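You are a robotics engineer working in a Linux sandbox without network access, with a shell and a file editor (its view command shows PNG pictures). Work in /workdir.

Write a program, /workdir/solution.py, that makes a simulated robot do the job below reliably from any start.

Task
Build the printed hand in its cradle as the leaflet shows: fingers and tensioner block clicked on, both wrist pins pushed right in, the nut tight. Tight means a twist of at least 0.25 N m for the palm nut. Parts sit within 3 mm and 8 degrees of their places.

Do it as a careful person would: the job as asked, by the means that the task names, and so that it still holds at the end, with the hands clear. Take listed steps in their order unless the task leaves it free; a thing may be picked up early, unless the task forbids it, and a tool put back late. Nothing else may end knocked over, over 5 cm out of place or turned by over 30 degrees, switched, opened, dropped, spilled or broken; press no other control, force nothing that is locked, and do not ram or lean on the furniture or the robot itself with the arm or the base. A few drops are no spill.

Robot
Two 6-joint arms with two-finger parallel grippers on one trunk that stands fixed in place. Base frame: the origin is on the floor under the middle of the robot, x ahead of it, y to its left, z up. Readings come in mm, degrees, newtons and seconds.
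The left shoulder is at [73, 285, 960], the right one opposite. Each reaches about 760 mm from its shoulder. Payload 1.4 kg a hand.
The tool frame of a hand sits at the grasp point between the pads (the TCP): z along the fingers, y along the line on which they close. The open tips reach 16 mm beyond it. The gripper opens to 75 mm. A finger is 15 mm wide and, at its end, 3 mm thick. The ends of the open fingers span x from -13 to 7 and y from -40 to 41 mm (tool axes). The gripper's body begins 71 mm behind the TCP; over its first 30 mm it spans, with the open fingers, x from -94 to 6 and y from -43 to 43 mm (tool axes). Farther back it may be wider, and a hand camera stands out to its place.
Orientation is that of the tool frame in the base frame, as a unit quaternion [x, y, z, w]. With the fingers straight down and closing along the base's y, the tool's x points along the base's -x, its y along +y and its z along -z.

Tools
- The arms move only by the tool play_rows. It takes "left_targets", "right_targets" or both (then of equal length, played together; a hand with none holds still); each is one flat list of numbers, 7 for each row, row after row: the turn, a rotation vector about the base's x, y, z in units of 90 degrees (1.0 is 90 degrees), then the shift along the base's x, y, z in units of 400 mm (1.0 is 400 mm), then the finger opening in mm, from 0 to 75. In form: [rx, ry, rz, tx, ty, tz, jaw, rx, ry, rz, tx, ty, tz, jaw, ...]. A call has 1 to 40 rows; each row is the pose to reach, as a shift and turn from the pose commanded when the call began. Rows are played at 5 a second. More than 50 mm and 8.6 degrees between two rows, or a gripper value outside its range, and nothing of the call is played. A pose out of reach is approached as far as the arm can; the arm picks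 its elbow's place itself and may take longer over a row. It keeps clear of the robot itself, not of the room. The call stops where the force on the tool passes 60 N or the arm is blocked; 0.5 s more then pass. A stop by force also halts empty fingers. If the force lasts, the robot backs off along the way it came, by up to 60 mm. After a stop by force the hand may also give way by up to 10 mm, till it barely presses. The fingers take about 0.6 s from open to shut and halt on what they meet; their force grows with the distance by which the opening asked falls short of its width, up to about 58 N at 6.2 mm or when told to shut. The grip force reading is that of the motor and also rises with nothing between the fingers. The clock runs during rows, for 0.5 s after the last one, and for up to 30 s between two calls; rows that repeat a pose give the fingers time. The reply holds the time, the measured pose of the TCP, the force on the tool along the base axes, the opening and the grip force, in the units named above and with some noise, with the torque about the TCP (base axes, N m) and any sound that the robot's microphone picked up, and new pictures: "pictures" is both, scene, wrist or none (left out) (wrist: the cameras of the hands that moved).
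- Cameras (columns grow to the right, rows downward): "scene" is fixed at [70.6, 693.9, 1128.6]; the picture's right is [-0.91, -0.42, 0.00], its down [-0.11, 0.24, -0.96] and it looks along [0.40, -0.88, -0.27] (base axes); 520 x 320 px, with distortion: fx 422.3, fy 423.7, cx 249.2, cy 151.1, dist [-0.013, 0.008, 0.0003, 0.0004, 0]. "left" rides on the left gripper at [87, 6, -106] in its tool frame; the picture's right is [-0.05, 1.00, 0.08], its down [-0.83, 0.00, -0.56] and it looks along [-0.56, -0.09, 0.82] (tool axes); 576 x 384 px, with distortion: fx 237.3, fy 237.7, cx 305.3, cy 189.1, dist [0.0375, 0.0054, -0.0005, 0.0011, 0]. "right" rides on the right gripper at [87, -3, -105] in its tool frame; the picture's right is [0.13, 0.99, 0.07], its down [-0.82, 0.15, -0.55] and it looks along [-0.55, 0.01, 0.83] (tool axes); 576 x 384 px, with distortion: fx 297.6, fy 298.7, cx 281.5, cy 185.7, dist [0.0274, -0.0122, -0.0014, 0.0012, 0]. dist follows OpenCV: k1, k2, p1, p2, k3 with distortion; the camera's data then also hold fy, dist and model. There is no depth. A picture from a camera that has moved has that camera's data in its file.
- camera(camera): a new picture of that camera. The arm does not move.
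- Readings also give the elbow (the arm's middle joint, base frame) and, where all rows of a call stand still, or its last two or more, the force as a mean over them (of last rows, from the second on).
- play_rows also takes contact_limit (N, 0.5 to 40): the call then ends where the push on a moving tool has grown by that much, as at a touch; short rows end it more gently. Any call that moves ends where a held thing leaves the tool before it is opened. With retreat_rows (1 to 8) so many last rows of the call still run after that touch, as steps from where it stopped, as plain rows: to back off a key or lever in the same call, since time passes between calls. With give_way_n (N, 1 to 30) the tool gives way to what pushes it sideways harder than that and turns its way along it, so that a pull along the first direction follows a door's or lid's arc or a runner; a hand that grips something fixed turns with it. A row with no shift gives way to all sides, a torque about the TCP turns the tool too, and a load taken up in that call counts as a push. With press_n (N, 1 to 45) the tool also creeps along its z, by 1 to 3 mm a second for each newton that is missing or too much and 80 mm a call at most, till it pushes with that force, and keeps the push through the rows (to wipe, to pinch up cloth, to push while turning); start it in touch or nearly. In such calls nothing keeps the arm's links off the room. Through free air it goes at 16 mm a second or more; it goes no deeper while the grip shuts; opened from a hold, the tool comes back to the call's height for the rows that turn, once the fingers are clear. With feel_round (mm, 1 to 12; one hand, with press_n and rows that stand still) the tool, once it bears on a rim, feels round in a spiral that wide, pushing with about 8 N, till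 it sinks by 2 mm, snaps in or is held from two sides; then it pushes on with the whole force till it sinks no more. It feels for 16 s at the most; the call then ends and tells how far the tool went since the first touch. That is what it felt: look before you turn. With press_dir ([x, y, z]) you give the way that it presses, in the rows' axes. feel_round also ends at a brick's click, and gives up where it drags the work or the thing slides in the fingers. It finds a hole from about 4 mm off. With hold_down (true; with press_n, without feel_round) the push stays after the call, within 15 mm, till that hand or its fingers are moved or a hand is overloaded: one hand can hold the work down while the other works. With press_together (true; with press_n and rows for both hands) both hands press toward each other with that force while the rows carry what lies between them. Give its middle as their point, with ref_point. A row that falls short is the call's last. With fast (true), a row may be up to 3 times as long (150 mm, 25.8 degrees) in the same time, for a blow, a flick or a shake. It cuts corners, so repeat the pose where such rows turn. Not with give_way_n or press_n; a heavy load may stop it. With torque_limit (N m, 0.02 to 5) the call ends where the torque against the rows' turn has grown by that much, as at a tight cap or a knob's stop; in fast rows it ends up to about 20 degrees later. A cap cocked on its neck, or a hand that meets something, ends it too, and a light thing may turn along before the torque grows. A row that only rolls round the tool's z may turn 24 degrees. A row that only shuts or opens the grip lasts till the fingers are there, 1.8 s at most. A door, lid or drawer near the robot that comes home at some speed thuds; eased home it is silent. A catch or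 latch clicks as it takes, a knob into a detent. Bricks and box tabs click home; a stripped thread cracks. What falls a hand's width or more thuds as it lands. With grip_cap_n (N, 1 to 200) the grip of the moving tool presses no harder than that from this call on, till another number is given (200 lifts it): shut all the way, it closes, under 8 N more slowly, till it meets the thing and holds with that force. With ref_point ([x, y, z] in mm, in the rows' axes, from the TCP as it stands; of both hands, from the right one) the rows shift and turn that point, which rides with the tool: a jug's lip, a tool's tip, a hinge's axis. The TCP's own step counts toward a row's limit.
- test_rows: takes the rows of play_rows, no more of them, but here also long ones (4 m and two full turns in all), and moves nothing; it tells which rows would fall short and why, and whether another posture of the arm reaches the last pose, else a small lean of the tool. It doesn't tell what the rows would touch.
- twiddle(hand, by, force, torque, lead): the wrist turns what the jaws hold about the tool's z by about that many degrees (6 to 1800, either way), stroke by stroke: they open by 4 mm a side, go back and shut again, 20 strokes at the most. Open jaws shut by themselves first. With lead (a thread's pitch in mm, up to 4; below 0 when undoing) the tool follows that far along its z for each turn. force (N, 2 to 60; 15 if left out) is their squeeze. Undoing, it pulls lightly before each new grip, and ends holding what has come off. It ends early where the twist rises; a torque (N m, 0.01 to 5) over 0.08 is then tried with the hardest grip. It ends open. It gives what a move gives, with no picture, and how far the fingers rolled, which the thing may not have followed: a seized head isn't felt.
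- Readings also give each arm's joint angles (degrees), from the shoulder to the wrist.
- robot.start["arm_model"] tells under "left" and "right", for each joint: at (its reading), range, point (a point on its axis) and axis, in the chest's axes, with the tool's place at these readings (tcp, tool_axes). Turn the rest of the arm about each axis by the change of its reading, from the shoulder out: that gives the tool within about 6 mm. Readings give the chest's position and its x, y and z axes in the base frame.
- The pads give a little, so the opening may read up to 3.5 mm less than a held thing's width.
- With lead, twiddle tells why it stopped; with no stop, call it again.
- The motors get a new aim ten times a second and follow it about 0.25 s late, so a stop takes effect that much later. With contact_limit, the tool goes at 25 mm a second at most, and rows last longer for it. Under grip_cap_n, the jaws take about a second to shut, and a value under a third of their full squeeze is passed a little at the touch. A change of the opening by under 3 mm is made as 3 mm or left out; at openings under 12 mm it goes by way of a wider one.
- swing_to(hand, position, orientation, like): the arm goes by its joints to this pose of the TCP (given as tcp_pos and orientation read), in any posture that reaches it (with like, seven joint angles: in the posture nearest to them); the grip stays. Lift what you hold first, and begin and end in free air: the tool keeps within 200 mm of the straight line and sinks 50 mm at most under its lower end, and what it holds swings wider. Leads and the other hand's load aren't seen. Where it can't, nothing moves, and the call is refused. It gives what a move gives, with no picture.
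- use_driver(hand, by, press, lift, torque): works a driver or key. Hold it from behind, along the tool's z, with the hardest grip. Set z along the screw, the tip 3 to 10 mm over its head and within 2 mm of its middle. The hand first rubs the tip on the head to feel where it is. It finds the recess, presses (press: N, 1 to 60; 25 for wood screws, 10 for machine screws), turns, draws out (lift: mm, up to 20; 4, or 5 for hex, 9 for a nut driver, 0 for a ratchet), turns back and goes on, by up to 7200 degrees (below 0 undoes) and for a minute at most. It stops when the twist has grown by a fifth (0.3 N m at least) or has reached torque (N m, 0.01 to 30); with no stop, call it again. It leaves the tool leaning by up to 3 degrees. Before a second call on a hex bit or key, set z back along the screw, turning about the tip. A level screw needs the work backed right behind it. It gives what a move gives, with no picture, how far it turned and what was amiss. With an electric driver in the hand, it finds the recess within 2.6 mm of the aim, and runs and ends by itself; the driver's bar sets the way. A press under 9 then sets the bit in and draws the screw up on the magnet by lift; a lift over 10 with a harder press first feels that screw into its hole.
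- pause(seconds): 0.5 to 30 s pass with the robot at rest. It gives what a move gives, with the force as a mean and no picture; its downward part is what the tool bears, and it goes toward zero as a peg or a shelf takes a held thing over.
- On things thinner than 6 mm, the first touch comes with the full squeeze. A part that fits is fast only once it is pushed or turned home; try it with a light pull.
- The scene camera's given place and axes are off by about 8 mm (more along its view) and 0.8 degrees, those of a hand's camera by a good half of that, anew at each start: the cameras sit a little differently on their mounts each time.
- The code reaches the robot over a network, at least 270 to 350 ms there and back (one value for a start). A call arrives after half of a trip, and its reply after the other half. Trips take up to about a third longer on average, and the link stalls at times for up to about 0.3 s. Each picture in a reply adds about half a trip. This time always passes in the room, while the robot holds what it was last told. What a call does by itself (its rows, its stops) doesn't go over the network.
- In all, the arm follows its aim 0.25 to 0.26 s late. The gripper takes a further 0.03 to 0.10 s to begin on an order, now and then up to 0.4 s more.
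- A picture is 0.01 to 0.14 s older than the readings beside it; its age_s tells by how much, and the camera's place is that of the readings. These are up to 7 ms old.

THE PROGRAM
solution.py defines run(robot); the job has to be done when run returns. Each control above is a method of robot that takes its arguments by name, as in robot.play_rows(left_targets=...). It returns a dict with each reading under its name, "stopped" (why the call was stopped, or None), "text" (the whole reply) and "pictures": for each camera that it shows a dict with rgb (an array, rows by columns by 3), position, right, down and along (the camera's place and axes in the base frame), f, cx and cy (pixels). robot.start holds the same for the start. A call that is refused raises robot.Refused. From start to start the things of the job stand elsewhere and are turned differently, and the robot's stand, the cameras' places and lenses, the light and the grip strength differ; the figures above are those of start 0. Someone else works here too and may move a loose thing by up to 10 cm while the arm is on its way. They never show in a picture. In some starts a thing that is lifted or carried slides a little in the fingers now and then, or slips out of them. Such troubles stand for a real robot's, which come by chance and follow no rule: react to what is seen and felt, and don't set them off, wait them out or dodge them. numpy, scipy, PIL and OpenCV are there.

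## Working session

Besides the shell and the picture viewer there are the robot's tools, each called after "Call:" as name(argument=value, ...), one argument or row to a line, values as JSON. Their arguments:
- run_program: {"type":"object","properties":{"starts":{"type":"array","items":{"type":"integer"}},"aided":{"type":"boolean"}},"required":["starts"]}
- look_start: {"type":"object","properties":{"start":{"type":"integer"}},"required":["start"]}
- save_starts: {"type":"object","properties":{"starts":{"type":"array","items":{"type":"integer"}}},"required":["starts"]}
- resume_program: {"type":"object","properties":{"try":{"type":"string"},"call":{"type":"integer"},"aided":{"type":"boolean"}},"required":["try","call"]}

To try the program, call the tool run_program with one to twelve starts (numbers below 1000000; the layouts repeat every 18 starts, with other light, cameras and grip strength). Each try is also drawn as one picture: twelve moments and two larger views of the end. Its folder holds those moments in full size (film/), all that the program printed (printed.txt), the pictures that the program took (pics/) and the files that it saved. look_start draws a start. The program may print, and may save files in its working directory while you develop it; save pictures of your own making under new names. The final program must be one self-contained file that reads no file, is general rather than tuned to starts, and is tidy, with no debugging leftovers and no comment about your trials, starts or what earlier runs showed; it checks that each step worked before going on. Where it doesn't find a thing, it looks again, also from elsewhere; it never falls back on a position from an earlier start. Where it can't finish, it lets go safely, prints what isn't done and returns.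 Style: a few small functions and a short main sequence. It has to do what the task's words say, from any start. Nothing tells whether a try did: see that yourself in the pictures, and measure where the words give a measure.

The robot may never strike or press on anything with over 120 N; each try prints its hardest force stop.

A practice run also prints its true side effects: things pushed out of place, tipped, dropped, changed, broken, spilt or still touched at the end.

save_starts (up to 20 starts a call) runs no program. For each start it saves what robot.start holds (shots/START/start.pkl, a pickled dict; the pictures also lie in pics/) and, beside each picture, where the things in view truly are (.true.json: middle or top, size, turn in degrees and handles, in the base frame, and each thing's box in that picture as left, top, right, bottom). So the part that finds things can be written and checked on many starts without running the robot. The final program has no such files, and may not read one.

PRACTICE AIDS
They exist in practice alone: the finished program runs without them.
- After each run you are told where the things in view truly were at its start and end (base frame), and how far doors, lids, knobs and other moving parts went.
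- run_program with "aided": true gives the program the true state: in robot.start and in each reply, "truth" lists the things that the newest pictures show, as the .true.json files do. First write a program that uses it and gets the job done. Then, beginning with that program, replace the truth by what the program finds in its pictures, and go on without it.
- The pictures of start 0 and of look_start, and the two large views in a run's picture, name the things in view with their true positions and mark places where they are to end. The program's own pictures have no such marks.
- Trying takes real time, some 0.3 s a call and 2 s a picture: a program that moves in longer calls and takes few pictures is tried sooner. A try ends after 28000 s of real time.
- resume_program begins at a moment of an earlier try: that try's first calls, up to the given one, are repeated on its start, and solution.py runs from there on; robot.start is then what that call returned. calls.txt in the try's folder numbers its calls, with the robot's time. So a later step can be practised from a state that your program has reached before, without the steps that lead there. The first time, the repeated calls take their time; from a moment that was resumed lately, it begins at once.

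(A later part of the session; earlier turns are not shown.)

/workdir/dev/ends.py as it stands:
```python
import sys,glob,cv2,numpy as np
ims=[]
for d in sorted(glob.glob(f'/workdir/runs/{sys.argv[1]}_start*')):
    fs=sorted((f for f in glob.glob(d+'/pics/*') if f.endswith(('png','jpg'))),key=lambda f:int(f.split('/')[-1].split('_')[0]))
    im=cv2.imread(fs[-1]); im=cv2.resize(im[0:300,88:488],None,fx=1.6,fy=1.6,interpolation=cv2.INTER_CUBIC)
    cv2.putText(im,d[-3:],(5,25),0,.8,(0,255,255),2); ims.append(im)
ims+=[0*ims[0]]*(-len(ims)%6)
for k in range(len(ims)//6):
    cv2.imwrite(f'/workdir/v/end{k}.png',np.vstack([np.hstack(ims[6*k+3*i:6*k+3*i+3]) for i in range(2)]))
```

Call:
run_program(
  starts=[252,253,270,271,236,237,238,240,241,245,248,251],
  aided=true,
)

```text
start 252: the program ran to its end; ended at 2172 s after 1179 calls; force stops 0; side effects: none; picture: runs/046_start252/film.png
truly, at the start (base frame, mm): printed palm middle [301.0, -70.0, 761.0], turned -76.0 degrees; tendon bar middle [381.0, -658.0, 750.0], turned -165.0 degrees; palm cover middle [454.0, -21.0, 747.0], turned -97.0 degrees; forearm cuff middle [618.0, 162.0, 769.0], turned -154.0 degrees; wrist pin middle [435.0, -423.0, 751.0], turned 164.0 degrees; wrist pin middle [496.0, -397.0, 751.0], turned -48.0 degrees; thumb link middle [323.0, 97.0, 751.0], turned 57.0 degrees; thumb tip middle [618.0, -189.0, 751.0], turned 121.0 degrees; finger link middle [539.0, -462.0, 751.0], turned -23.0 degrees; finger tip middle [487.0, 114.0, 751.0], turned 56.0 degrees; finger link middle [416.0, -121.0, 751.0], turned 94.0 degrees; finger tip middle [477.0, -737.0, 751.0], turned -156.0 degrees; finger link middle [306.0, -442.0, 751.0], turned 136.0 degrees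; finger tip middle [282.0, -330.0, 751.0], turned 168.0 degrees; finger link middle [616.0, -106.0, 751.0], turned 17.0 degrees; finger tip middle [565.0, 11.0, 751.0], turned -27.0 degrees
truly, at the end (base frame, mm): printed palm middle [486.0, -256.0, 782.0], turned -84.0 degrees; palm cover middle [476.0, -268.0, 789.0], turned -85.0 degrees; forearm cuff middle [394.0, -277.0, 790.0], turned -83.0 degrees; wrist pin middle [443.0, -311.0, 776.0], turned 167.0 degrees; finger link middle [550.0, -217.0, 772.0], turned -84.0 degrees; finger tip middle [588.0, -206.0, 772.0], turned -85.0 degrees; finger link middle [560.0, -245.0, 772.0], turned -84.0 degrees; finger tip middle [603.0, -239.0, 772.0], turned -84.0 degrees; finger link middle [560.0, -275.0, 772.0], turned -85.0 degrees; finger tip middle [600.0, -274.0, 772.0], turned -85.0 degrees; finger link middle [551.0, -305.0, 772.0], turned -84.0 degrees; finger tip middle [584.0, -308.0, 772.0], turned -84.0 degrees; palm nut middle [464.0, -269.0, 800.0], turned 57.0 degrees; tensioner block middle [386.0, -278.0, 815.0], turned 96.0 degrees; switch board middle [419.0, 789.0, 752.0], turned -87.0 degrees

start 253: the program ran to its end; ended at 2075 s after 1093 calls; force stops 0; side effects: none; picture: runs/046_start253/film.png
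truly, at the start (base frame, mm): printed palm middle [526.0, 55.0, 759.0], turned 24.0 degrees; tendon bar middle [325.0, -771.0, 749.0], turned -58.0 degrees; palm cover middle [404.0, -52.0, 746.0], turned 110.0 degrees; forearm cuff middle [261.0, -108.0, 766.0], turned -160.0 degrees; wrist pin middle [574.0, -555.0, 750.0], turned -153.0 degrees; thumb link middle [294.0, -557.0, 750.0], turned 59.0 degrees; thumb tip middle [419.0, -398.0, 750.0], turned -61.0 degrees; finger link middle [490.0, -539.0, 750.0], turned -102.0 degrees; finger tip middle [334.0, -511.0, 750.0], turned 101.0 degrees; finger link middle [531.0, -105.0, 750.0], turned 21.0 degrees; finger tip middle [271.0, 54.0, 750.0], turned 104.0 degrees; finger link middle [571.0, -446.0, 750.0], turned 23.0 degrees; finger tip middle [223.0, -268.0, 750.0], turned 76.0 degrees; finger link middle [238.0, -629.0, 750.0], turned -89.0 degrees; finger tip middle [309.0, 128.0, 750.0], turned 14.0 degrees; palm nut middle [301.0, -618.0, 748.0], turned -65.0 degrees
truly, at the end (base frame, mm): printed palm middle [399.0, -275.0, 778.0], turned -84.0 degrees; palm cover middle [390.0, -286.0, 784.0], turned -86.0 degrees; forearm cuff middle [316.0, -294.0, 785.0], turned -83.0 degrees; wrist pin middle [360.0, -324.0, 772.0], turned -16.0 degrees; thumb link middle [401.0, -219.0, 769.0], turned -84.0 degrees; thumb tip middle [418.0, -198.0, 769.0], turned -84.0 degrees; finger link middle [455.0, -240.0, 769.0], turned -84.0 degrees; finger tip middle [488.0, -231.0, 769.0], turned -84.0 degrees; finger link middle [464.0, -265.0, 769.0], turned -83.0 degrees; finger tip middle [502.0, -259.0, 769.0], turned -84.0 degrees; finger link middle [464.0, -292.0, 769.0], turned -84.0 degrees;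 finger tip middle [500.0, -290.0, 769.0], turned -85.0 degrees; finger link middle [457.0, -319.0, 769.0], turned -84.0 degrees; finger tip middle [486.0, -321.0, 769.0], turned -84.0 degrees; palm nut middle [379.0, -287.0, 793.0], turned -63.0 degrees; tensioner block middle [309.0, -295.0, 807.0], turned 96.0 degrees

start 270: the program ran to its end; ended at 2485 s after 1279 calls; force stops 0; side effects: none; picture: runs/046_start270/film.png
truly, at the start (base frame, mm): printed palm middle [301.0, -71.0, 761.0], turned -76.0 degrees; tendon bar middle [381.0, -658.0, 750.0], turned -165.0 degrees; palm cover middle [454.0, -21.0, 747.0], turned -97.0 degrees; forearm cuff middle [618.0, 162.0, 769.0], turned -154.0 degrees; wrist pin middle [435.0, -423.0, 751.0], turned 164.0 degrees; wrist pin middle [496.0, -397.0, 751.0], turned -48.0 degrees; thumb link middle [323.0, 97.0, 751.0], turned 57.0 degrees; thumb tip middle [618.0, -189.0, 751.0], turned 121.0 degrees; finger link middle [539.0, -462.0, 751.0], turned -23.0 degrees; finger tip middle [488.0, 114.0, 751.0], turned 56.0 degrees; finger link middle [416.0, -121.0, 751.0], turned 94.0 degrees; finger tip middle [477.0, -737.0, 751.0], turned -156.0 degrees; finger link middle [306.0, -442.0, 751.0], turned 136.0 degrees; finger tip middle [282.0, -330.0, 751.0], turned 168.0 degrees; finger link middle [616.0, -106.0, 751.0], turned 17.0 degrees; finger tip middle [565.0, 11.0, 751.0], turned -27.0 degrees
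truly, at the end (base frame, mm): printed palm middle [486.0, -256.0, 782.0], turned -84.0 degrees; palm cover middle [476.0, -269.0, 789.0], turned -84.0 degrees; forearm cuff middle [393.0, -277.0, 790.0], turned -83.0 degrees; wrist pin middle [443.0, -310.0, 776.0], turned 164.0 degrees; thumb link middle [490.0, -193.0, 772.0], turned -84.0 degrees; thumb tip middle [508.0, -170.0, 772.0], turned -84.0 degrees; finger link middle [550.0, -217.0, 772.0], turned -85.0 degrees; finger tip middle [588.0, -207.0, 772.0], turned -84.0 degrees; finger link middle [560.0, -245.0, 772.0], turned -85.0 degrees; finger tip middle [603.0, -239.0, 772.0], turned -85.0 degrees; finger link middle [560.0, -275.0, 772.0], turned -85.0 degrees; finger tip middle [600.0, -274.0, 772.0], turned -86.0 degrees; finger link middle [551.0, -305.0, 772.0], turned -84.0 degrees; finger tip middle [584.0, -308.0, 772.0], turned -84.0 degrees; palm nut middle [464.0, -269.0, 800.0], turned 153.0 degrees; tensioner block middle [385.0, -278.0, 815.0], turned 96.0 degrees

start 271: the program ran to its end; ended at 2074 s after 1164 calls; force stops 0; side effects: none; picture: runs/046_start271/film.png
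truly, at the start (base frame, mm): printed palm middle [526.0, 55.0, 759.0], turned 24.0 degrees; tendon bar middle [325.0, -771.0, 749.0], turned -58.0 degrees; palm cover middle [404.0, -52.0, 746.0], turned 110.0 degrees; forearm cuff middle [261.0, -108.0, 766.0], turned -160.0 degrees; wrist pin middle [498.0, -200.0, 750.0], turned -92.0 degrees; wrist pin middle [574.0, -555.0, 750.0], turned -153.0 degrees; thumb link middle [294.0, -557.0, 750.0], turned 59.0 degrees; thumb tip middle [419.0, -398.0, 750.0], turned -61.0 degrees; finger link middle [490.0, -539.0, 750.0], turned -102.0 degrees; finger tip middle [334.0, -511.0, 750.0], turned 101.0 degrees; finger link middle [531.0, -105.0, 750.0], turned 21.0 degrees; finger tip middle [271.0, 54.0, 750.0], turned 104.0 degrees; finger link middle [571.0, -446.0, 750.0], turned 23.0 degrees; finger tip middle [223.0, -268.0, 750.0], turned 76.0 degrees; finger link middle [238.0, -629.0, 750.0], turned -89.0 degrees; finger tip middle [309.0, 128.0, 750.0], turned 14.0 degrees
truly, at the end (base frame, mm): printed palm middle [399.0, -275.0, 778.0], turned -84.0 degrees; palm cover middle [390.0, -286.0, 784.0], turned -84.0 degrees; forearm cuff middle [316.0, -295.0, 785.0], turned -84.0 degrees; wrist pin middle [360.0, -325.0, 772.0], turned -17.0 degrees; thumb link middle [401.0, -219.0, 769.0], turned -84.0 degrees; finger link middle [455.0, -240.0, 769.0], turned -83.0 degrees; finger tip middle [488.0, -230.0, 769.0], turned -84.0 degrees; finger link middle [464.0, -265.0, 769.0], turned -85.0 degrees; finger tip middle [502.0, -260.0, 769.0], turned -85.0 degrees; finger link middle [464.0, -292.0, 769.0], turned -84.0 degrees; finger tip middle [500.0, -290.0, 769.0], turned -83.0 degrees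; finger link middle [457.0, -318.0, 769.0], turned -84.0 degrees; finger tip middle [486.0, -321.0, 769.0], turned -83.0 degrees; palm nut middle [379.0, -287.0, 793.0], turned 101.0 degrees; tensioner block middle [309.0, -296.0, 807.0], turned 97.0 degrees

start 236: the program ran to its end; ended at 2593 s after 1375 calls; force stops 0; side effects: none; picture: runs/046_start236/film.png
truly, at the start (base frame, mm): printed palm middle [276.0, -181.0, 764.0], turned 53.0 degrees; tendon bar middle [360.0, -467.0, 754.0], turned 103.0 degrees; palm cover middle [352.0, 9.0, 752.0], turned -101.0 degrees; forearm cuff middle [461.0, -93.0, 771.0], turned 14.0 degrees; wrist pin middle [439.0, -226.0, 755.0], turned -110.0 degrees; wrist pin middle [318.0, -537.0, 755.0], turned 60.0 degrees; thumb link middle [240.0, 29.0, 756.0], turned -161.0 degrees; thumb tip middle [197.0, -332.0, 756.0], turned -137.0 degrees; finger link middle [386.0, 136.0, 756.0], turned 36.0 degrees; finger tip middle [191.0, -545.0, 756.0], turned 128.0 degrees; finger link middle [248.0, -474.0, 756.0], turned -65.0 degrees; finger tip middle [370.0, -559.0, 756.0], turned 174.0 degrees; finger link middle [436.0, -482.0, 756.0], turned -3.0 degrees; finger tip middle [519.0, 59.0, 756.0], turned 50.0 degrees; finger link middle [412.0, -720.0, 756.0], turned 127.0 degrees; finger tip middle [257.0, -583.0, 756.0], turned 23.0 degrees
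truly, at the end (base frame, mm): printed palm middle [366.0, -343.0, 783.0], turned -94.0 degrees; palm cover middle [355.0, -352.0, 789.0], turned -95.0 degrees; forearm cuff middle [282.0, -347.0, 790.0], turned -94.0 degrees; wrist pin middle [320.0, -383.0, 778.0], turned -168.0 degrees; finger link middle [428.0, -318.0, 774.0], turned -95.0 degrees; finger tip middle [463.0, -316.0, 774.0], turned -94.0 degrees; finger link middle [433.0, -344.0, 774.0], turned -95.0 degrees; finger tip middle [471.0, -346.0, 774.0], turned -96.0 degrees; finger link middle [428.0, -371.0, 774.0], turned -95.0 degrees; finger tip middle [463.0, -376.0, 774.0], turned -94.0 degrees; finger link middle [415.0, -396.0, 774.0], turned -95.0 degrees; finger tip middle [443.0, -403.0, 774.0], turned -94.0 degrees; palm nut middle [344.0, -351.0, 799.0], turned 64.0 degrees

start 237: the program ran to its end; ended at 4456 s after 2232 calls; force stops 0; side effects: hand nut is still touched; picture: runs/046_start237/film.png
truly, at the start (base frame, mm): printed palm middle [234.0, -111.0, 749.0], turned -73.0 degrees; tendon bar middle [183.0, -349.0, 739.0], turned 5.0 degrees; palm cover middle [486.0, -71.0, 737.0], turned 0.0 degrees; forearm cuff middle [633.0, 8.0, 756.0], turned -120.0 degrees; wrist pin middle [226.0, 6.0, 740.0], turned 144.0 degrees; wrist pin middle [253.0, -571.0, 740.0], turned 69.0 degrees; thumb link middle [311.0, -198.0, 741.0], turned -160.0 degrees; thumb tip middle [282.0, -850.0, 741.0], turned -128.0 degrees; finger link middle [477.0, -619.0, 741.0], turned -165.0 degrees; finger tip middle [401.0, -579.0, 741.0], turned -160.0 degrees; finger link middle [442.0, -117.0, 741.0], turned -128.0 degrees; finger tip middle [140.0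, -631.0, 741.0], turned -23.0 degrees; finger link middle [418.0, 48.0, 741.0], turned -34.0 degrees; finger tip middle [175.0, -756.0, 741.0], turned -79.0 degrees; finger link middle [292.0, 128.0, 741.0], turned -77.0 degrees; finger tip middle [535.0, -262.0, 741.0], turned 23.0 degrees
truly, at the end (base frame, mm): printed palm middle [368.0, -344.0, 768.0], turned -94.0 degrees; palm cover middle [357.0, -353.0, 774.0], turned -96.0 degrees; forearm cuff middle [633.0, 8.0, 756.0], turned -120.0 degrees; wrist pin middle [253.0, -571.0, 740.0], turned 69.0 degrees; thumb link middle [381.0, -289.0, 759.0], turned -95.0 degrees; thumb tip middle [458.0, -211.0, 740.0], turned 67.0 degrees; finger link middle [429.0, -320.0, 759.0], turned -95.0 degrees; finger link middle [434.0, -346.0, 759.0], turned -95.0 degrees; finger tip middle [472.0, -348.0, 759.0], turned -96.0 degrees; finger link middle [429.0, -372.0, 759.0], turned -95.0 degrees; finger tip middle [464.0, -377.0, 759.0], turned -95.0 degrees; finger link middle [417.0, -397.0, 759.0], turned -94.0 degrees; finger tip middle [445.0, -405.0, 759.0], turned -94.0 degrees; palm nut middle [346.0, -352.0, 786.0], turned -45.0 degrees; tensioner block middle [353.0, -805.0, 740.0], turned -155.0 degrees; leaflet middle [645.0, -362.0, 857.0], turned -92.0 degrees

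start 238: the program ran to its end; ended at 2382 s after 1294 calls; force stops 0; side effects: none; picture: runs/046_start238/film.png
truly, at the start (base frame, mm): printed palm middle [333.0, -132.0, 751.0], turned -114.0 degrees; tendon bar middle [477.0, -723.0, 740.0], turned 11.0 degrees; palm cover middle [441.0, -150.0, 738.0], turned -167.0 degrees; forearm cuff middle [503.0, 75.0, 758.0], turned -28.0 degrees; wrist pin middle [249.0, -320.0, 741.0], turned -95.0 degrees; wrist pin middle [480.0, -540.0, 741.0], turned -86.0 degrees; thumb link middle [347.0, -649.0, 742.0], turned 29.0 degrees; thumb tip middle [396.0, -587.0, 742.0], turned -146.0 degrees; finger link middle [237.0, -588.0, 742.0], turned 119.0 degrees; finger tip middle [543.0, -458.0, 742.0], turned -100.0 degrees; finger link middle [486.0, -25.0, 742.0], turned 104.0 degrees; finger tip middle [262.0, -414.0, 742.0], turned -25.0 degrees; finger link middle [446.0, -539.0, 742.0], turned 170.0 degrees; finger tip middle [574.0, -234.0, 742.0], turned 152.0 degrees; finger link middle [542.0, -109.0, 742.0], turned -150.0 degrees; finger tip middle [464.0, -483.0, 742.0], turned -63.0 degrees
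truly, at the end (base frame, mm): printed palm middle [444.0, -339.0, 771.0], turned -92.0 degrees; palm cover middle [433.0, -349.0, 777.0], turned -92.0 degrees; forearm cuff middle [355.0, -347.0, 778.0], turned -91.0 degrees; wrist pin middle [397.0, -385.0, 765.0], turned -160.0 degrees; finger link middle [508.0, -310.0, 761.0], turned -92.0 degrees; finger tip middle [545.0, -306.0, 761.0], turned -93.0 degrees; finger link middle [515.0, -338.0, 761.0], turned -91.0 degrees; finger tip middle [555.0, -337.0, 761.0], turned -90.0 degrees; finger link middle [511.0, -366.0, 761.0], turned -91.0 degrees; finger tip middle [548.0, -369.0, 761.0], turned -90.0 degrees; finger link middle [499.0, -393.0, 761.0], turned -92.0 degrees; finger tip middle [529.0, -400.0, 761.0], turned -91.0 degrees; palm nut middle [422.0, -349.0, 787.0], turned -56.0 degrees; tensioner block middle [348.0, -347.0, 801.0], turned 89.0 degrees; switch board middle [521.0, 704.0, 742.0], turned -95.0 degrees

start 240: the program ran to its end; ended at 4821 s after 2237 calls; force stops 0; side effects: hand cuff is still touched; picture: runs/046_start240/film.png
truly, at the start (base frame, mm): printed palm middle [398.0, -82.0, 766.0], turned 105.0 degrees; tendon bar middle [691.0, -341.0, 756.0], turned 20.0 degrees; palm cover middle [519.0, -45.0, 753.0], turned 7.0 degrees; forearm cuff middle [686.0, 97.0, 773.0], turned -155.0 degrees; wrist pin middle [409.0, -552.0, 757.0], turned -38.0 degrees; wrist pin middle [452.0, -574.0, 757.0], turned 21.0 degrees; thumb link middle [390.0, -367.0, 757.0], turned 36.0 degrees; thumb tip middle [639.0, -59.0, 757.0], turned -40.0 degrees; finger link middle [548.0, -345.0, 757.0], turned 75.0 degrees; finger tip middle [421.0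, -643.0, 757.0], turned 96.0 degrees; finger link middle [649.0, -586.0, 757.0], turned -147.0 degrees; finger tip middle [430.0, 90.0, 757.0], turned -89.0 degrees; finger link middle [623.0, -493.0, 757.0], turned -12.0 degrees; finger tip middle [510.0, -449.0, 757.0], turned 175.0 degrees; finger link middle [366.0, 149.0, 757.0], turned -14.0 degrees; finger tip middle [631.0, -126.0, 757.0], turned 12.0 degrees
truly, at the end (base frame, mm): printed palm middle [546.0, -319.0, 780.0], turned -99.0 degrees; tendon bar middle [548.0, -215.0, 775.0], turned 80.0 degrees; palm cover middle [501.0, -245.0, 779.0], turned -75.0 degrees; forearm cuff middle [442.0, -250.0, 803.0], turned -86.0 degrees; wrist pin middle [409.0, -552.0, 757.0], turned -38.0 degrees; wrist pin middle [452.0, -574.0, 757.0], turned 21.0 degrees; thumb link middle [563.0, -264.0, 782.0], turned -99.0 degrees; thumb tip middle [570.0, -144.0, 769.0], turned -77.0 degrees; finger link middle [610.0, -297.0, 776.0], turned -98.0 degrees; finger tip middle [632.0, -370.0, 767.0], turned -109.0 degrees; finger link middle [613.0, -324.0, 770.0], turned -99.0 degrees; finger tip middle [651.0, -328.0, 770.0], turned -100.0 degrees; finger link middle [606.0, -349.0, 765.0], turned -98.0 degrees; finger tip middle [641.0, -356.0, 764.0], turned -98.0 degrees; finger link middle [592.0, -373.0, 760.0], turned -98.0 degrees; finger tip middle [619.0, -382.0, 759.0], turned -98.0 degrees

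start 241: the program ran to its end; ended at 873 s after 505 calls; force stops 0; side effects: none; picture: runs/046_start241/film.png
truly, at the start (base frame, mm): printed palm middle [414.0, 459.0, 764.0], turned 179.0 degrees; tendon bar middle [352.0, 36.0, 752.0], turned 95.0 degrees; palm cover middle [496.0, 575.0, 750.0], turned -6.0 degrees; forearm cuff middle [567.0, 650.0, 772.0], turned 78.0 degrees; wrist pin middle [443.0, 107.0, 753.0], turned 125.0 degrees; wrist pin middle [270.0, -13.0, 753.0], turned -49.0 degrees; thumb link middle [596.0, 154.0, 754.0], turned -89.0 degrees; thumb tip middle [391.0, 548.0, 754.0], turned 59.0 degrees; finger link middle [311.0, 553.0, 754.0], turned -124.0 degrees; finger tip middle [580.0, 84.0, 754.0], turned 154.0 degrees; finger link middle [289.0, -132.0, 754.0], turned -167.0 degrees; finger tip middle [294.0, 84.0, 754.0], turned 28.0 degrees; finger link middle [626.0, 247.0, 754.0], turned 33.0 degrees; finger tip middle [615.0, -30.0, 754.0], turned 42.0 degrees; finger link middle [270.0, 354.0, 754.0], turned 12.0 degrees; finger tip middle [636.0, 367.0, 754.0], turned -144.0 degrees
truly, at the end (base frame, mm): printed palm middle [426.0, 357.0, 777.0], turned -134.0 degrees; palm cover middle [496.0, 575.0, 750.0], turned -6.0 degrees; forearm cuff middle [567.0, 650.0, 772.0], turned 78.0 degrees; wrist pin middle [443.0, 107.0, 753.0], turned 125.0 degrees; thumb link middle [478.0, 394.0, 765.0], turned -134.0 degrees; thumb tip middle [391.0, 548.0, 754.0], turned 59.0 degrees; finger link middle [498.0, 333.0, 776.0], turned -134.0 degrees; finger tip middle [580.0, 84.0, 754.0], turned 154.0 degrees; finger link middle [483.0, 307.0, 779.0], turned -134.0 degrees; finger tip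 middle [515.0, 279.0, 786.0], turned -135.0 degrees; finger link middle [460.0, 287.0, 781.0], turned -134.0 degrees; finger tip middle [487.0, 258.0, 787.0], turned -135.0 degrees; finger link middle [431.0, 274.0, 780.0], turned -134.0 degrees; finger tip middle [450.0, 248.0, 786.0], turned -135.0 degrees; tensioner block middle [448.0, -61.0, 753.0], turned 85.0 degrees

start 245: the program ran to its end; ended at 4474 s after 2012 calls; force stops 0; side effects: none; picture: runs/046_start245/film.png
truly, at the start (base frame, mm): printed palm middle [455.0, 415.0, 753.0], turned -83.0 degrees; tendon bar middle [308.0, -347.0, 743.0], turned 175.0 degrees; palm cover middle [646.0, 356.0, 740.0], turned 1.0 degrees; forearm cuff middle [615.0, 526.0, 761.0], turned -130.0 degrees; wrist pin middle [587.0, 41.0, 744.0], turned 164.0 degrees; wrist pin middle [460.0, -7.0, 744.0], turned -176.0 degrees; thumb link middle [452.0, -184.0, 744.0], turned 127.0 degrees; thumb tip middle [692.0, 251.0, 744.0], turned 155.0 degrees; finger link middle [462.0, 300.0, 744.0], turned 54.0 degrees; finger tip middle [549.0, -33.0, 744.0], turned -177.0 degrees; finger link middle [318.0, -200.0, 744.0], turned 51.0 degrees; finger tip middle [530.0, -150.0, 744.0], turned -62.0 degrees; finger link middle [460.0, -257.0, 744.0], turned 50.0 degrees; finger tip middle [380.0, 40.0, 744.0], turned 25.0 degrees; finger link middle [516.0, 560.0, 744.0], turned -19.0 degrees; finger tip middle [549.0, 384.0, 744.0], turned -22.0 degrees
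truly, at the end (base frame, mm): printed palm middle [545.0, 269.0, 776.0], turned -81.0 degrees; tendon bar middle [528.0, 147.0, 762.0], turned -96.0 degrees; palm cover middle [492.0, 150.0, 765.0], turned -96.0 degrees; forearm cuff middle [615.0, 526.0, 761.0], turned -130.0 degrees; wrist pin middle [587.0, 41.0, 744.0], turned 164.0 degrees; wrist pin middle [460.0, -7.0, 744.0], turned -176.0 degrees; thumb link middle [544.0, 329.0, 761.0], turned -83.0 degrees; thumb tip middle [488.0, 403.0, 744.0], turned -136.0 degrees; finger link middle [601.0, 309.0, 754.0], turned -81.0 degrees; finger tip middle [555.0, 323.0, 744.0], turned -89.0 degrees; finger link middle [612.0, 283.0, 755.0], turned -81.0 degrees; finger tip middle [651.0, 290.0, 748.0], turned -81.0 degrees; finger link middle [614.0, 254.0, 757.0], turned -81.0 degrees; finger tip middle [651.0, 258.0, 751.0], turned -81.0 degrees; finger link middle [607.0, 225.0, 760.0], turned -80.0 degrees; finger tip middle [638.0, 224.0, 756.0], turned -81.0 degrees

start 248: the program ran to its end; ended at 2580 s after 1291 calls; force stops 0; side effects: none; picture: runs/046_start248/film.png
truly, at the start (base frame, mm): printed palm middle [709.0, 534.0, 758.0], turned -54.0 degrees; tendon bar middle [630.0, 581.0, 747.0], turned 151.0 degrees; palm cover middle [540.0, 446.0, 745.0], turned 25.0 degrees; forearm cuff middle [392.0, 460.0, 765.0], turned -19.0 degrees; wrist pin middle [443.0, 0.0, 748.0], turned 60.0 degrees; wrist pin middle [433.0, 121.0, 749.0], turned 95.0 degrees; thumb link middle [499.0, 376.0, 749.0], turned -122.0 degrees; thumb tip middle [617.0, 308.0, 749.0], turned 133.0 degrees; finger link middle [609.0, -66.0, 749.0], turned 20.0 degrees; finger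 tip middle [291.0, -87.0, 749.0], turned 145.0 degrees; finger link middle [455.0, -94.0, 749.0], turned 138.0 degrees; finger tip middle [300.0, 325.0, 749.0], turned 116.0 degrees; finger link middle [315.0, -201.0, 749.0], turned -106.0 degrees; finger tip middle [420.0, 574.0, 749.0], turned -95.0 degrees; finger link middle [271.0, -14.0, 749.0], turned 56.0 degrees; finger tip middle [601.0, -203.0, 749.0], turned -58.0 degrees
truly, at the end (base frame, mm): printed palm middle [481.0, 220.0, 777.0], turned -93.0 degrees; palm cover middle [470.0, 211.0, 783.0], turned -93.0 degrees; forearm cuff middle [395.0, 214.0, 784.0], turned -92.0 degrees; wrist pin middle [435.0, 177.0, 772.0], turned -159.0 degrees; wrist pin middle [438.0, 247.0, 772.0], turned -51.0 degrees; thumb link middle [493.0, 277.0, 768.0], turned -92.0 degrees; thumb tip middle [512.0, 295.0, 768.0], turned -93.0 degrees; finger link middle [544.0, 247.0, 768.0], turned -92.0 degrees; finger tip middle [579.0, 251.0, 768.0], turned -92.0 degrees; finger link middle [549.0, 220.0, 768.0], turned -92.0 degrees; finger tip middle [588.0, 220.0, 768.0], turned -92.0 degrees; finger link middle [545.0, 193.0, 768.0], turned -92.0 degrees; finger tip middle [582.0, 189.0, 768.0], turned -93.0 degrees; finger link middle [533.0, 167.0, 768.0], turned -94.0 degrees; finger tip middle [562.0, 159.0, 768.0], turned -94.0 degrees; palm nut middle [459.0, 211.0, 793.0], turned -72.0 degrees

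start 251: the program ran to its end; ended at 4123 s after 1807 calls; force stops 0; side effects: none; picture: runs/046_start251/film.png
truly, at the start (base frame, mm): printed palm middle [586.0, 65.0, 755.0], turned 40.0 degrees; tendon bar middle [246.0, -390.0, 743.0], turned 97.0 degrees; palm cover middle [421.0, -118.0, 740.0], turned 127.0 degrees; forearm cuff middle [280.0, -106.0, 763.0], turned -105.0 degrees; wrist pin middle [239.0, -265.0, 744.0], turned 76.0 degrees; wrist pin middle [483.0, -686.0, 744.0], turned -93.0 degrees; thumb link middle [373.0, -13.0, 745.0], turned 165.0 degrees; thumb tip middle [453.0, -497.0, 745.0], turned -82.0 degrees; finger link middle [634.0, -505.0, 745.0], turned -123.0 degrees; finger tip middle [599.0, -441.0, 745.0], turned -160.0 degrees; finger link middle [444.0, -23.0, 745.0], turned -86.0 degrees; finger tip middle [480.0, 58.0, 745.0], turned 57.0 degrees; finger link middle [390.0, -557.0, 745.0], turned 103.0 degrees; finger tip middle [403.0, -620.0, 745.0], turned -177.0 degrees; finger link middle [576.0, -657.0, 745.0], turned -10.0 degrees; finger tip middle [474.0, -582.0, 745.0], turned 58.0 degrees
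truly, at the end (base frame, mm): printed palm middle [432.0, -137.0, 755.0], turned 15.0 degrees; palm cover middle [434.0, -380.0, 773.0], turned -85.0 degrees; forearm cuff middle [280.0, -106.0, 763.0], turned -105.0 degrees; wrist pin middle [239.0, -265.0, 744.0], turned 76.0 degrees; wrist pin middle [483.0, -686.0, 744.0], turned -93.0 degrees; thumb link middle [367.0, -144.0, 745.0], turned 14.0 degrees; thumb tip middle [390.0, -578.0, 745.0], turned -136.0 degrees; finger link middle [382.0, -79.0, 745.0], turned 16.0 degrees; finger tip middle [367.0, 14.0, 745.0], turned -100.0 degrees; finger link middle [408.0, -64.0, 745.0], turned 15.0 degrees; finger tip middle [395.0, -23.0, 745.0], turned 14.0 degrees; finger link middle [439.0, -60.0, 745.0], turned 15.0 degrees; finger tip middle [430.0, -19.0, 745.0], turned 15.0 degrees; finger link middle [470.0, -63.0, 745.0], turned 15.0 degrees; finger tip middle [468.0, -30.0, 745.0], turned 14.0 degrees; palm nut middle [397.0, -379.0, 770.0], turned 1.0 degrees
```

```bash
cd /workdir; for s in 252 253 270 271; do d=runs/046_start$s; echo "== $s: $(grep -v '^ *#\|^STOCK\|^HUES' $d/log.txt | cut -c1-100 | tr '\n' '|')"; done; for s in 236 238 248 237 240 241 245 251; do d=runs/046_start$s; echo "== $s: $(grep  '^[A-Za-z]\|SEEK' $d/log.txt | grep -v '^STOCK\|^HUES' | head -14 | sed "s/\[{'name.*'centre': \(\[[^]]*\]\).*/\1/; s/'//g" | cut -c1-110 | tr '\n' '|')"; done
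```

```text
== 252: The hand is built.|
== 253: The hand is built.|
== 270: orange link: it did not click|orange link: it did not go in|The hand is built.|
== 271: The hand is built.|
== 236: KNOCK [37 -45 0 32] [377 -398 765 28 0]|red tip: it did not go in|  #659 SEEK [0.35, 0.12, 0.14, 0.26, 0.08, 0.10, 0.34, 0.00, 0.07] [387.0, -378.0, 783.0]|red tip: it did not go in|  #754 SEEK [367 -397 767 22 1] [0.33, 0.09, 0.11, 0.26, 0.08, 0.11, 0.47, 0.00, 0.09] [386.0, -378.0, 783.0]|The hand is built.|
== 238: KNOCK [45 -14 0 -22] [465 -364 753 -23 0]|red tip: the hand was held up|  #564 SEEK [458 -373 755 -17 0] [0.27, 0.22, 0.35, 0.19, 0.47, 0.57, 0.30, 0.28, 0.50] [484.0, -370.0, 771.0]|The hand is built.|
== 248: KNOCK [19 43 0 25] [478 254 760 22 0]|red tip: the hand was held up|  #714 SEEK [0.31, 0.00, 0.08, 0.15, 0.00, 0.06, 0.24, 0.08, 0.09] [492.0, 269.0, 777.0]|red tip: its place cannot be reached|  #733 SEEK [474 252 762 22 1] [0.31, 0.00, 0.08, 0.15, 0.00, 0.11, 0.52, 0.07, 0.10] [492.0, 269.0, 777.0]|The hand is built.|
== 237: KNOCK [36 -49 0 -28] [377 -403 751 -31 0]|red tip: it did not click|  #462 SEEK [0.20, 0.08, 0.08, 0.28, 0.09, 0.12, 0.26, 0.08, 0.03] [398.0, -408.0, 768.0]|red tip: it did not click|  #574 SEEK [0.16, 0.07, 0.08, 0.28, 0.08, 0.04, 0.27, 0.08, 0.04] [398.0, -408.0, 768.0]|red tip: it did not click|  #700 SEEK [0.15, 0.07, 0.09, 0.29, 0.07, 0.04, 0.25, 0.07, 0.03] [398.0, -408.0, 768.0]|red tip: it did not click|  #874 SEEK [0.16, 0.09, 0.07, 0.25, 0.05, 0.08, 0.25, 0.06, 0.08] [398.0, -409.0, 768.0]|red tip: it did not click|NOT DONE red tip|purple tip: it did not click|  #1079 SEEK [0.17, 0.09, 0.07, 0.31, 0.03, 0.11, 0.26, 0.03, 0.09] [398.0, -410.0, 767.0]|purple tip: it did not click|
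== 240: KNOCK [9 -66 0 -22] [516 -313 767 -19 0]|red tip: it did not click|  #722 SEEK [0.19, 0.01, 0.01, 0.57, 0.32, 0.33, 0.04, 0.20, 0.29] [538.0, -313.0, 781.0]|red tip: the grip missed|  #741 SEEK [0.57, 0.32, 0.33, 0.04, 0.20, 0.29, 0.05, 0.19, 0.30] [538.0, -313.0, 781.0]|red tip: its place cannot be reached|  #774 SEEK [0.29, 0.05, 0.19, 0.30, 0.44, 0.27, 0.05, 0.16, 0.30] [540.0, -317.0, 781.0]|red tip: its place cannot be reached|red tip: it was not found|NOT DONE red tip|purple tip: its place cannot be reached|  #924 SEEK [0.13, 0.23, 0.13, 0.15, 0.10, 0.52, 0.05, 0.18, 0.22] [540.0, -317.0, 781.0]|purple tip: it did not go in|  #1060 SEEK [0.05, 0.18, 0.22, 0.77, 0.28, 0.37, 0.04, 0.16, 0.18] [540.0, -317.0, 781.0]|
== 241: KNOCK [66 74 0 -44] [507 306 765 -48 0]|Stopped: stopped in row 5 (left hand): the held thing left the tool; the commanded pose is now the measured on|  #504 SEEK [0.25, 0.27, 0.14, 0.23, 0.20, 0.59, 0.02, 0.01, 0.26] [426.0, 357.0, 777.0]|Not done: red tip, purple tip, tendon bar, cover, nut, cuff, first wrist pin, second wrist pin, tensioner bloc|
== 245: KNOCK [15 74 0 39] [524 221 756 32 0]|red tip: it did not go in|  #783 SEEK [0.01, 0.10, 0.04, 0.02, 0.11, 0.10, 0.21, 0.03, 0.11] [531.0, 241.0, 771.0]|red tip: it did not go in|  #898 SEEK [0.03, 0.11, 0.49, 0.02, 0.09, 0.03, 0.09, 0.19, 0.02] [531.0, 241.0, 771.0]|red tip: its place cannot be reached|  #938 SEEK [0.09, 0.03, 0.09, 0.19, 0.02, 0.75, 0.02, 0.04, 0.23] [531.0, 241.0, 771.0]|red tip: it did not click|  #1068 SEEK [0.02, 0.04, 0.23, 0.02, 0.08, 0.03, 0.09, 0.20, 0.03] [531.0, 241.0, 771.0]|red tip: its place cannot be reached|NOT DONE red tip|purple tip: the hand was held up|  #1273 SEEK [0.00, 0.08, 0.06, 0.05, 0.09, 0.11, 0.06, 0.03, 0.12] [544.0, 267.0, 776.0]|purple tip: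 the hand was held up|
== 251: KNOCK [7 36 0 92] [428 -340 756 98 0]|red tip: it did not go in|  #603 SEEK [0.27, 0.17, 0.79, 0.31, 0.08, 0.17, 0.00, 0.12, 0.00] [414.0, -317.0, 779.0]|red tip: it did not go in|  #724 SEEK [0.12, 0.00, 0.74, 0.35, 0.07, 0.23, 0.00, 0.14, 0.00] [414.0, -317.0, 779.0]|red tip: its place cannot be reached|  #748 SEEK [0.00, 0.55, 0.73, 0.37, 0.08, 0.22, 0.00, 0.14, 0.00] [414.0, -317.0, 779.0]|red tip: its place cannot be reached|  #772 SEEK [0.00, 0.52, 0.73, 0.33, 0.07, 0.21, 0.00, 0.14, 0.00] [414.0, -317.0, 779.0]|red tip: its place cannot be reached|NOT DONE red tip|purple tip: the hand was held up|  #823 SEEK [0.14, 0.00, 0.74, 0.30, 0.08, 0.21, 0.00, 0.18, 0.00] [415.0, -315.0, 779.0]|purple tip: the hand was held up|
```

```bash
cd /workdir; cat dev/build.sh; cp /tmp/sol_045.py solution.py; grep -c "harness\|KNOCK" solution.py; wc -l solution.py; ls src; diff -r src /tmp/src_046 && echo same
```

```text
#!/bin/bash
cd /workdir; cat src/[0-9]*.py > solution.py
for f in "$@"; do if [ $f = dev ]; then cat dev/harness.py >> solution.py; else cat $f >> solution.py; fi; done
python3 -m py_compile solution.py
0
1927 solution.py
10_geometry.py
20_shapes.py
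30_picture.py
40_arm.py
50_world.py
60_plan.py
70_task.py
same
```

```bash
cd /workdir; cat src/[0-9]*.py > /tmp/sol_046_final.py; python3 -m py_compile /tmp/sol_046_final.py; diff /tmp/sol_045.py /tmp/sol_046_final.py; ls -d */ ; ls -lt --time-style=full-iso tries 2>/dev/null | head -20
```

```text
826a827,830
> def score_of(sighting):
>     return sighting.score
> 
> 
962c966
<         best = max(sightings, key=lambda sighting: sighting.score)
---
>         best = max(sightings, key=score_of)
965a970,974
>     def clearest(self, sightings, least=0.4):
>         """The pose that the best of some sightings tells, in a list that is empty if none of them is clear."""
>         clear = sorted((sighting for sighting in sightings if sighting and sighting.edges > least), key=score_of)
>         return [sighting.view.camera() @ self.rescaled(sighting.pose) for sighting in clear[-1:]]
> 
1017c1026
<             best = max(found, key=lambda sighting: sighting.score, default=None)
---
>             best = max(found, key=score_of, default=None)
1175,1176c1184,1185
< def cheapest(options):
<     if not options:
---
> def required(choice):
>     if not choice:
1178c1187
<     return options[0]
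---
>     return choice
1242c1251
<     return cheapest(sorted(options, key=cost_of))[1:]
---
>     return min(required(options), key=cost_of)[1:]
1252,1256c1261,1267
< def plan_tap(world, arms, part, T, spot):
<     """How to stand before a spot on a part at pose T so that an opening fingertip meets it along the spot's x."""
<     options = [Grasp(((lean - 6) / 10) ** 2, arm, spot @ at(-21, yaw=yaw) @ pose((0, 180 - lean, 0)) @ at(*-FINGERTIP * Z),
<                      0, 0, (0, 0, 0), False) for arm, yaw, lean in itertools.product(arms, (90, -90), range(-18, 37, 6))]
<     return cheapest(feasible(world, part, T, options, 26, least_room=-np.inf))
---
> def plan_tap(world, arms, part, T, face, climb):
>     """How to stand before a face of a part at pose T so that an opening fingertip meets it climbing, as far as reach allows."""
>     options = [Grasp(8 * less + ((lean - 6) / 10) ** 2, arm,
>                      face @ pose((less - climb) * Y) @ at(-21, yaw=yaw) @ pose((0, 180 - lean, 0)) @ at(*-FINGERTIP * Z),
>                      0, 0, (0, 0, 0), False)
>                for arm, less, yaw, lean in itertools.product(arms, (0, 5, 10, 15), (90, -90), range(-18, 37, 6))]
>     return required(feasible(world, part, T, options, 26, least_room=-np.inf))[0]
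1355a1367,1377
> def beneath(world, part, other, T, margin):
>     """Tells whether, seen from above, a part comes within a margin of another one at pose T."""
>     points = moved(world.rescaled(inv(T) @ part.pose(), -1), part.shape.skin)
>     return other.shape.depths(points * (1, 1, 0) + other.shape.middle * Z).min() < margin
> 
> 
> def plan_aside(world, arms, part, cradle):
>     """A grasp and a free pose on the table for a part that isn't needed yet."""
>     return required(plan_relay(world, arms, part, cradle, [grasp for grasp in grasps(world, arms, part, at()) if grasp.mounts]))
> 
> 
1357a1380,1382
>     overhung = any(beneath(world, part, tip, tip.pose(), 3) for tip in world.things if 'tip' in tip.name and tip.done)
>     if overhung and (dragged := plan_drag(world, arms, part)):
>         return dragged
1370,1372c1395
<     if not relayed:
<         raise Trouble('it cannot be reached')
<     return relayed
---
>     return required(relayed)
1420,1421c1443,1444
<     def circle_round(self, part, spot, reach):
<         """Looks at a spot from three sides. Tells whether a part lies within reach of it."""
---
>     def surround(self, spot):
>         """Pictures of a spot from three sides."""
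1425,1426c1448,1452
<         views = self.survey(arm, [(bearing, distance, -60, roll, (distance - 220) / 10) for roll in (-70, 0, 70)])
<         if not self.world.find(part, views, at(*spot), (reach, reach)):
---
>         return self.survey(arm, [(bearing, distance, -60, roll, (distance - 220) / 10) for roll in (-70, 0, 70)])
> 
>     def circle_round(self, part, spot, reach):
>         """Tells whether a part is seen within reach of a spot."""
>         if not self.world.find(part, self.surround(spot), at(*spot), (reach, reach)):
1478a1505,1506
>         if part is self.parts[0] and self.parts[1].mounted:
>             return self.world.put(part, required(self.seek_palm(spot))[0], self.world.table, ON_CRADLE)
1533c1561
<         sighting = max(sightings, key=lambda sighting: sighting.score, default=None)
---
>         sighting = max(sightings, key=score_of, default=None)
1613c1641
<     def fetch(self, part):
---
>     def fetch(self, part, only_aside=False):
1615c1643
<         world = self.world
---
>         world, planner = self.world, plan_aside if only_aside else plan
1620c1648
<             (grasp, relay), spot = plan(world, self.arms, part, self.cradle), world.middle(part)
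---
>             (grasp, relay), spot = planner(world, self.arms, part, self.cradle), world.middle(part)
1631c1659,1661
<             if relay is None:
---
>             if relay is not None:
>                 self.set_down(part, relay)
>             if relay is None or only_aside:
1633d1662
<             self.set_down(part, relay)
1635a1665,1675
>     def make_room(self, part):
>         """Moves aside what a part will overhang, since that could later not be lifted without the hand."""
>         T = part.base.pose() @ self.world.rescaled(part.places[0])
>         for other in self.parts:
>             if other is not part and other.frame and not other.touched and beneath(self.world, other, part, T, 10):
>                 try:
>                     self.fetch(other, only_aside=True)
>                 except Trouble as trouble:
>                     self.note(other, trouble)
>                     self.recover(other)
> 
1652a1693,1702
>     def see_palm(self, least=0.4):
>         """Lists the palm's pose if the latest picture shows it on or beside the cradle's pegs."""
>         return self.world.clearest([self.world.track(self.arm.view, self.parts[0], 20, 0.25, turns=around(16, 4))], least)
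> 
>     def seek_palm(self, spot):
>         """Lists the palm's pose if it lies anywhere round a spot, be it on top of the cradle."""
>         world, palm, views = self.world, self.parts[0], self.surround(spot)
>         patches = world.spots(views, palm, at(*spot), (200, 200))[:3]
>         return world.clearest(world.examine(view, palm, patch, palm.rests) for view in views for patch in patches)
> 
1654,1660c1704,1705
<         """Yields the palm's pose if the latest picture shows it off the cradle's pegs."""
<         world, view, palm = self.world, self.arm.view, self.parts[0]
<         sighting = palm.mounted and world.track(view, palm, 20, 0.25, turns=around(16, 4))
<         if sighting and sighting.edges > 0.4:
<             T = view.camera() @ world.rescaled(sighting.pose)
<             if not near(T, self.seat(palm), 5.5 + 5 * view.stretch, 6):
<                 yield T
---
>         palm, play = self.parts[0], 5.5 + 5 * self.arm.view.stretch
>         return [T for T in self.see_palm() if not near(T, self.seat(palm), play, 6)] if palm.mounted else []
1673c1718,1719
<         for T in self.dislodged():
---
>         afar = [] if self.see_palm(0.25) else self.seek_palm(self.world.middle(palm))
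>         for T in [T for T in afar if not near(T, self.seat(palm), 15, 14)] if afar else self.dislodged():
1675c1721
<             palm.mounted = False
---
>             palm.mounted = palm.done = False
1782c1828
<         _, arm, stance, *_ = plan_tap(self.world, self.arms, part, self.true_place(part), face @ pose(-climb * Y))
---
>         _, arm, stance, *_ = plan_tap(self.world, self.arms, part, self.true_place(part), face, climb)
1820,1823c1866,1873
<     def centre_cuff(self, block):
<         """A cuff that is off along the hand skews the wrist pins. Tells whether it had to be pushed back."""
<         off = (inv(self.seat(block.base)) @ block.base.pose())[0, 3]
<         if abs(off) > 0.7:
---
>     def centre_cuff(self, block, pins):
>         """A cuff that is off along the hand skews the wrist pins, so it is pushed back by the block."""
>         cuff = block.base
>         for tries_left in (3, 2, 1, 0):
>             off = (inv(self.seat(cuff)) @ cuff.pose())[0, 3]
>             cuff.done = abs(off) < 1.8
>             if abs(off) < 0.7 or not tries_left:
>                 return
1825c1875,1876
<         return abs(off) > 0.7
---
>             self.mend(block)
>             self.drive_home(pins)
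1887a1939
>                     self.make_room(part)
1919,1922c1971
<         for _ in range(3):
<             if builder.centre_cuff(block):
<                 builder.mend(block)
<                 builder.drive_home(pins)
---
>         builder.centre_cuff(block, pins)
__pycache__/
data/
dev/
pics/
runs/
shots/
src/
start0/
v/
```

```bash
cd /workdir; timeout 60 python3 dev/ends.py 045; ls -l v/end*.png
```

```text
-rw-r--r-- 1 agent agent 2355064 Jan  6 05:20 v/end0.png
-rw-r--r-- 1 agent agent 2270330 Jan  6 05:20 v/end1.png
```

```bash
cd /workdir; ls -ltd --time-style=full-iso runs/* | head -50
```

```text
drwxr-xr-x 4 agent agent 4096 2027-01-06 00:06:23.289442807 +0000 runs/046_start251
drwxr-xr-x 4 agent agent 4096 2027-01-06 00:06:03.697442091 +0000 runs/046_start237
drwxr-xr-x 4 agent agent 4096 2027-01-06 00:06:02.277442039 +0000 runs/046_start240
drwxr-xr-x 4 agent agent 4096 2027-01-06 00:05:46.949441479 +0000 runs/046_start245
drwxr-xr-x 4 agent agent 4096 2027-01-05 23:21:31.573344427 +0000 runs/046_start236
drwxr-xr-x 4 agent agent 4096 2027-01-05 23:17:39.801335956 +0000 runs/046_start238
drwxr-xr-x 4 agent agent 4096 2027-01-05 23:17:14.481335030 +0000 runs/046_start270
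drwxr-xr-x 4 agent agent 4096 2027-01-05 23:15:56.837332192 +0000 runs/046_start248
drwxr-xr-x 4 agent agent 4096 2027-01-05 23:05:16.365308784 +0000 runs/046_start252
drwxr-xr-x 4 agent agent 4096 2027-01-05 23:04:17.741306641 +0000 runs/046_start253
drwxr-xr-x 4 agent agent 4096 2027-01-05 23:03:47.057305520 +0000 runs/046_start271
drwxr-xr-x 4 agent agent 4096 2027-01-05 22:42:23.505258607 +0000 runs/046_start241
drwxr-xr-x 4 agent agent 4096 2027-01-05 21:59:45.863759977 +0000 runs/045_start223
drwxr-xr-x 4 agent agent 4096 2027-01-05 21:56:30.091752822 +0000 runs/045_start228
drwxr-xr-x 4 agent agent 4096 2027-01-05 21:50:18.235739230 +0000 runs/045_start232
drwxr-xr-x 4 agent agent 4096 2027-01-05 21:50:16.755739176 +0000 runs/045_start224
drwxr-xr-x 4 agent agent 4096 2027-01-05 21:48:22.927735016 +0000 runs/045_start227
drwxr-xr-x 4 agent agent 4096 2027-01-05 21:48:22.575735003 +0000 runs/045_start231
drwxr-xr-x 4 agent agent 4096 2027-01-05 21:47:40.139733452 +0000 runs/045_start225
drwxr-xr-x 4 agent agent 4096 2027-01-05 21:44:31.999726576 +0000 runs/045_start226
drwxr-xr-x 4 agent agent 4096 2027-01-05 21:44:22.019726211 +0000 runs/045_start233
drwxr-xr-x 4 agent agent 4096 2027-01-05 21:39:55.687716477 +0000 runs/045_start230
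drwxr-xr-x 4 agent agent 4096 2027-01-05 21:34:42.895705045 +0000 runs/045_start229
drwxr-xr-x 4 agent agent 4096 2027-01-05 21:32:46.887700805 +0000 runs/045_start234
drwxr-xr-x 4 agent agent 4096 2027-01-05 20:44:37.599595203 +0000 runs/044_start215
drwxr-xr-x 4 agent agent 4096 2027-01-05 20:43:38.743593052 +0000 runs/044_start217
drwxr-xr-x 4 agent agent 4096 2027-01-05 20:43:14.319592160 +0000 runs/044_start213
drwxr-xr-x 4 agent agent 4096 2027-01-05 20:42:51.907591340 +0000 runs/044_start212
drwxr-xr-x 4 agent agent 4096 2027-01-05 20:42:48.415591213 +0000 runs/044_start214
drwxr-xr-x 4 agent agent 4096 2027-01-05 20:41:49.915589075 +0000 runs/044_start221
drwxr-xr-x 4 agent agent 4096 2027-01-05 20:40:34.855586331 +0000 runs/044_start222
drwxr-xr-x 4 agent agent 4096 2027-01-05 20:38:19.151581371 +0000 runs/044_start216
drwxr-xr-x 4 agent agent 4096 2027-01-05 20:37:53.647580439 +0000 runs/044_start220
drwxr-xr-x 4 agent agent 4096 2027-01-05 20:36:12.663576748 +0000 runs/044_start211
drwxr-xr-x 4 agent agent 4096 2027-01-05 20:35:08.195574392 +0000 runs/044_start218
drwxr-xr-x 4 agent agent 4096 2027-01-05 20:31:37.275566683 +0000 runs/044_start219
drwxr-xr-x 4 agent agent 4096 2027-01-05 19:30:38.211432947 +0000 runs/043_start192
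drwxr-xr-x 4 agent agent 4096 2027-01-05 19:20:51.651411509 +0000 runs/043_start188
drwxr-xr-x 4 agent agent 4096 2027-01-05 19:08:42.527384860 +0000 runs/043_start176
drwxr-xr-x 4 agent agent 4096 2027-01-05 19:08:32.543384495 +0000 runs/043_start186
drwxr-xr-x 4 agent agent 4096 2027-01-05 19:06:33.175380132 +0000 runs/043_start173
drwxr-xr-x 4 agent agent 4096 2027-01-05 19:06:19.695379640 +0000 runs/043_start174
drwxr-xr-x 4 agent agent 4096 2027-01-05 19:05:20.215377466 +0000 runs/043_start191
drwxr-xr-x 4 agent agent 4096 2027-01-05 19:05:14.039377240 +0000 runs/043_start209
drwxr-xr-x 4 agent agent 4096 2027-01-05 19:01:18.683368638 +0000 runs/043_start190
drwxr-xr-x 4 agent agent 4096 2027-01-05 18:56:45.735358662 +0000 runs/043_start185
drwxr-xr-x 4 agent agent 4096 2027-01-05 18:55:28.367355834 +0000 runs/043_start210
drwxr-xr-x 4 agent agent 4096 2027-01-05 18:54:12.581881145 +0000 runs/043_start182
drwxr-xr-x 2 agent agent 4096 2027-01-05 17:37:54.139650458 +0000 runs/019_start20
drwxr-xr-x 2 agent agent 4096 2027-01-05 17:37:54.139650458 +0000 runs/019_start24
```

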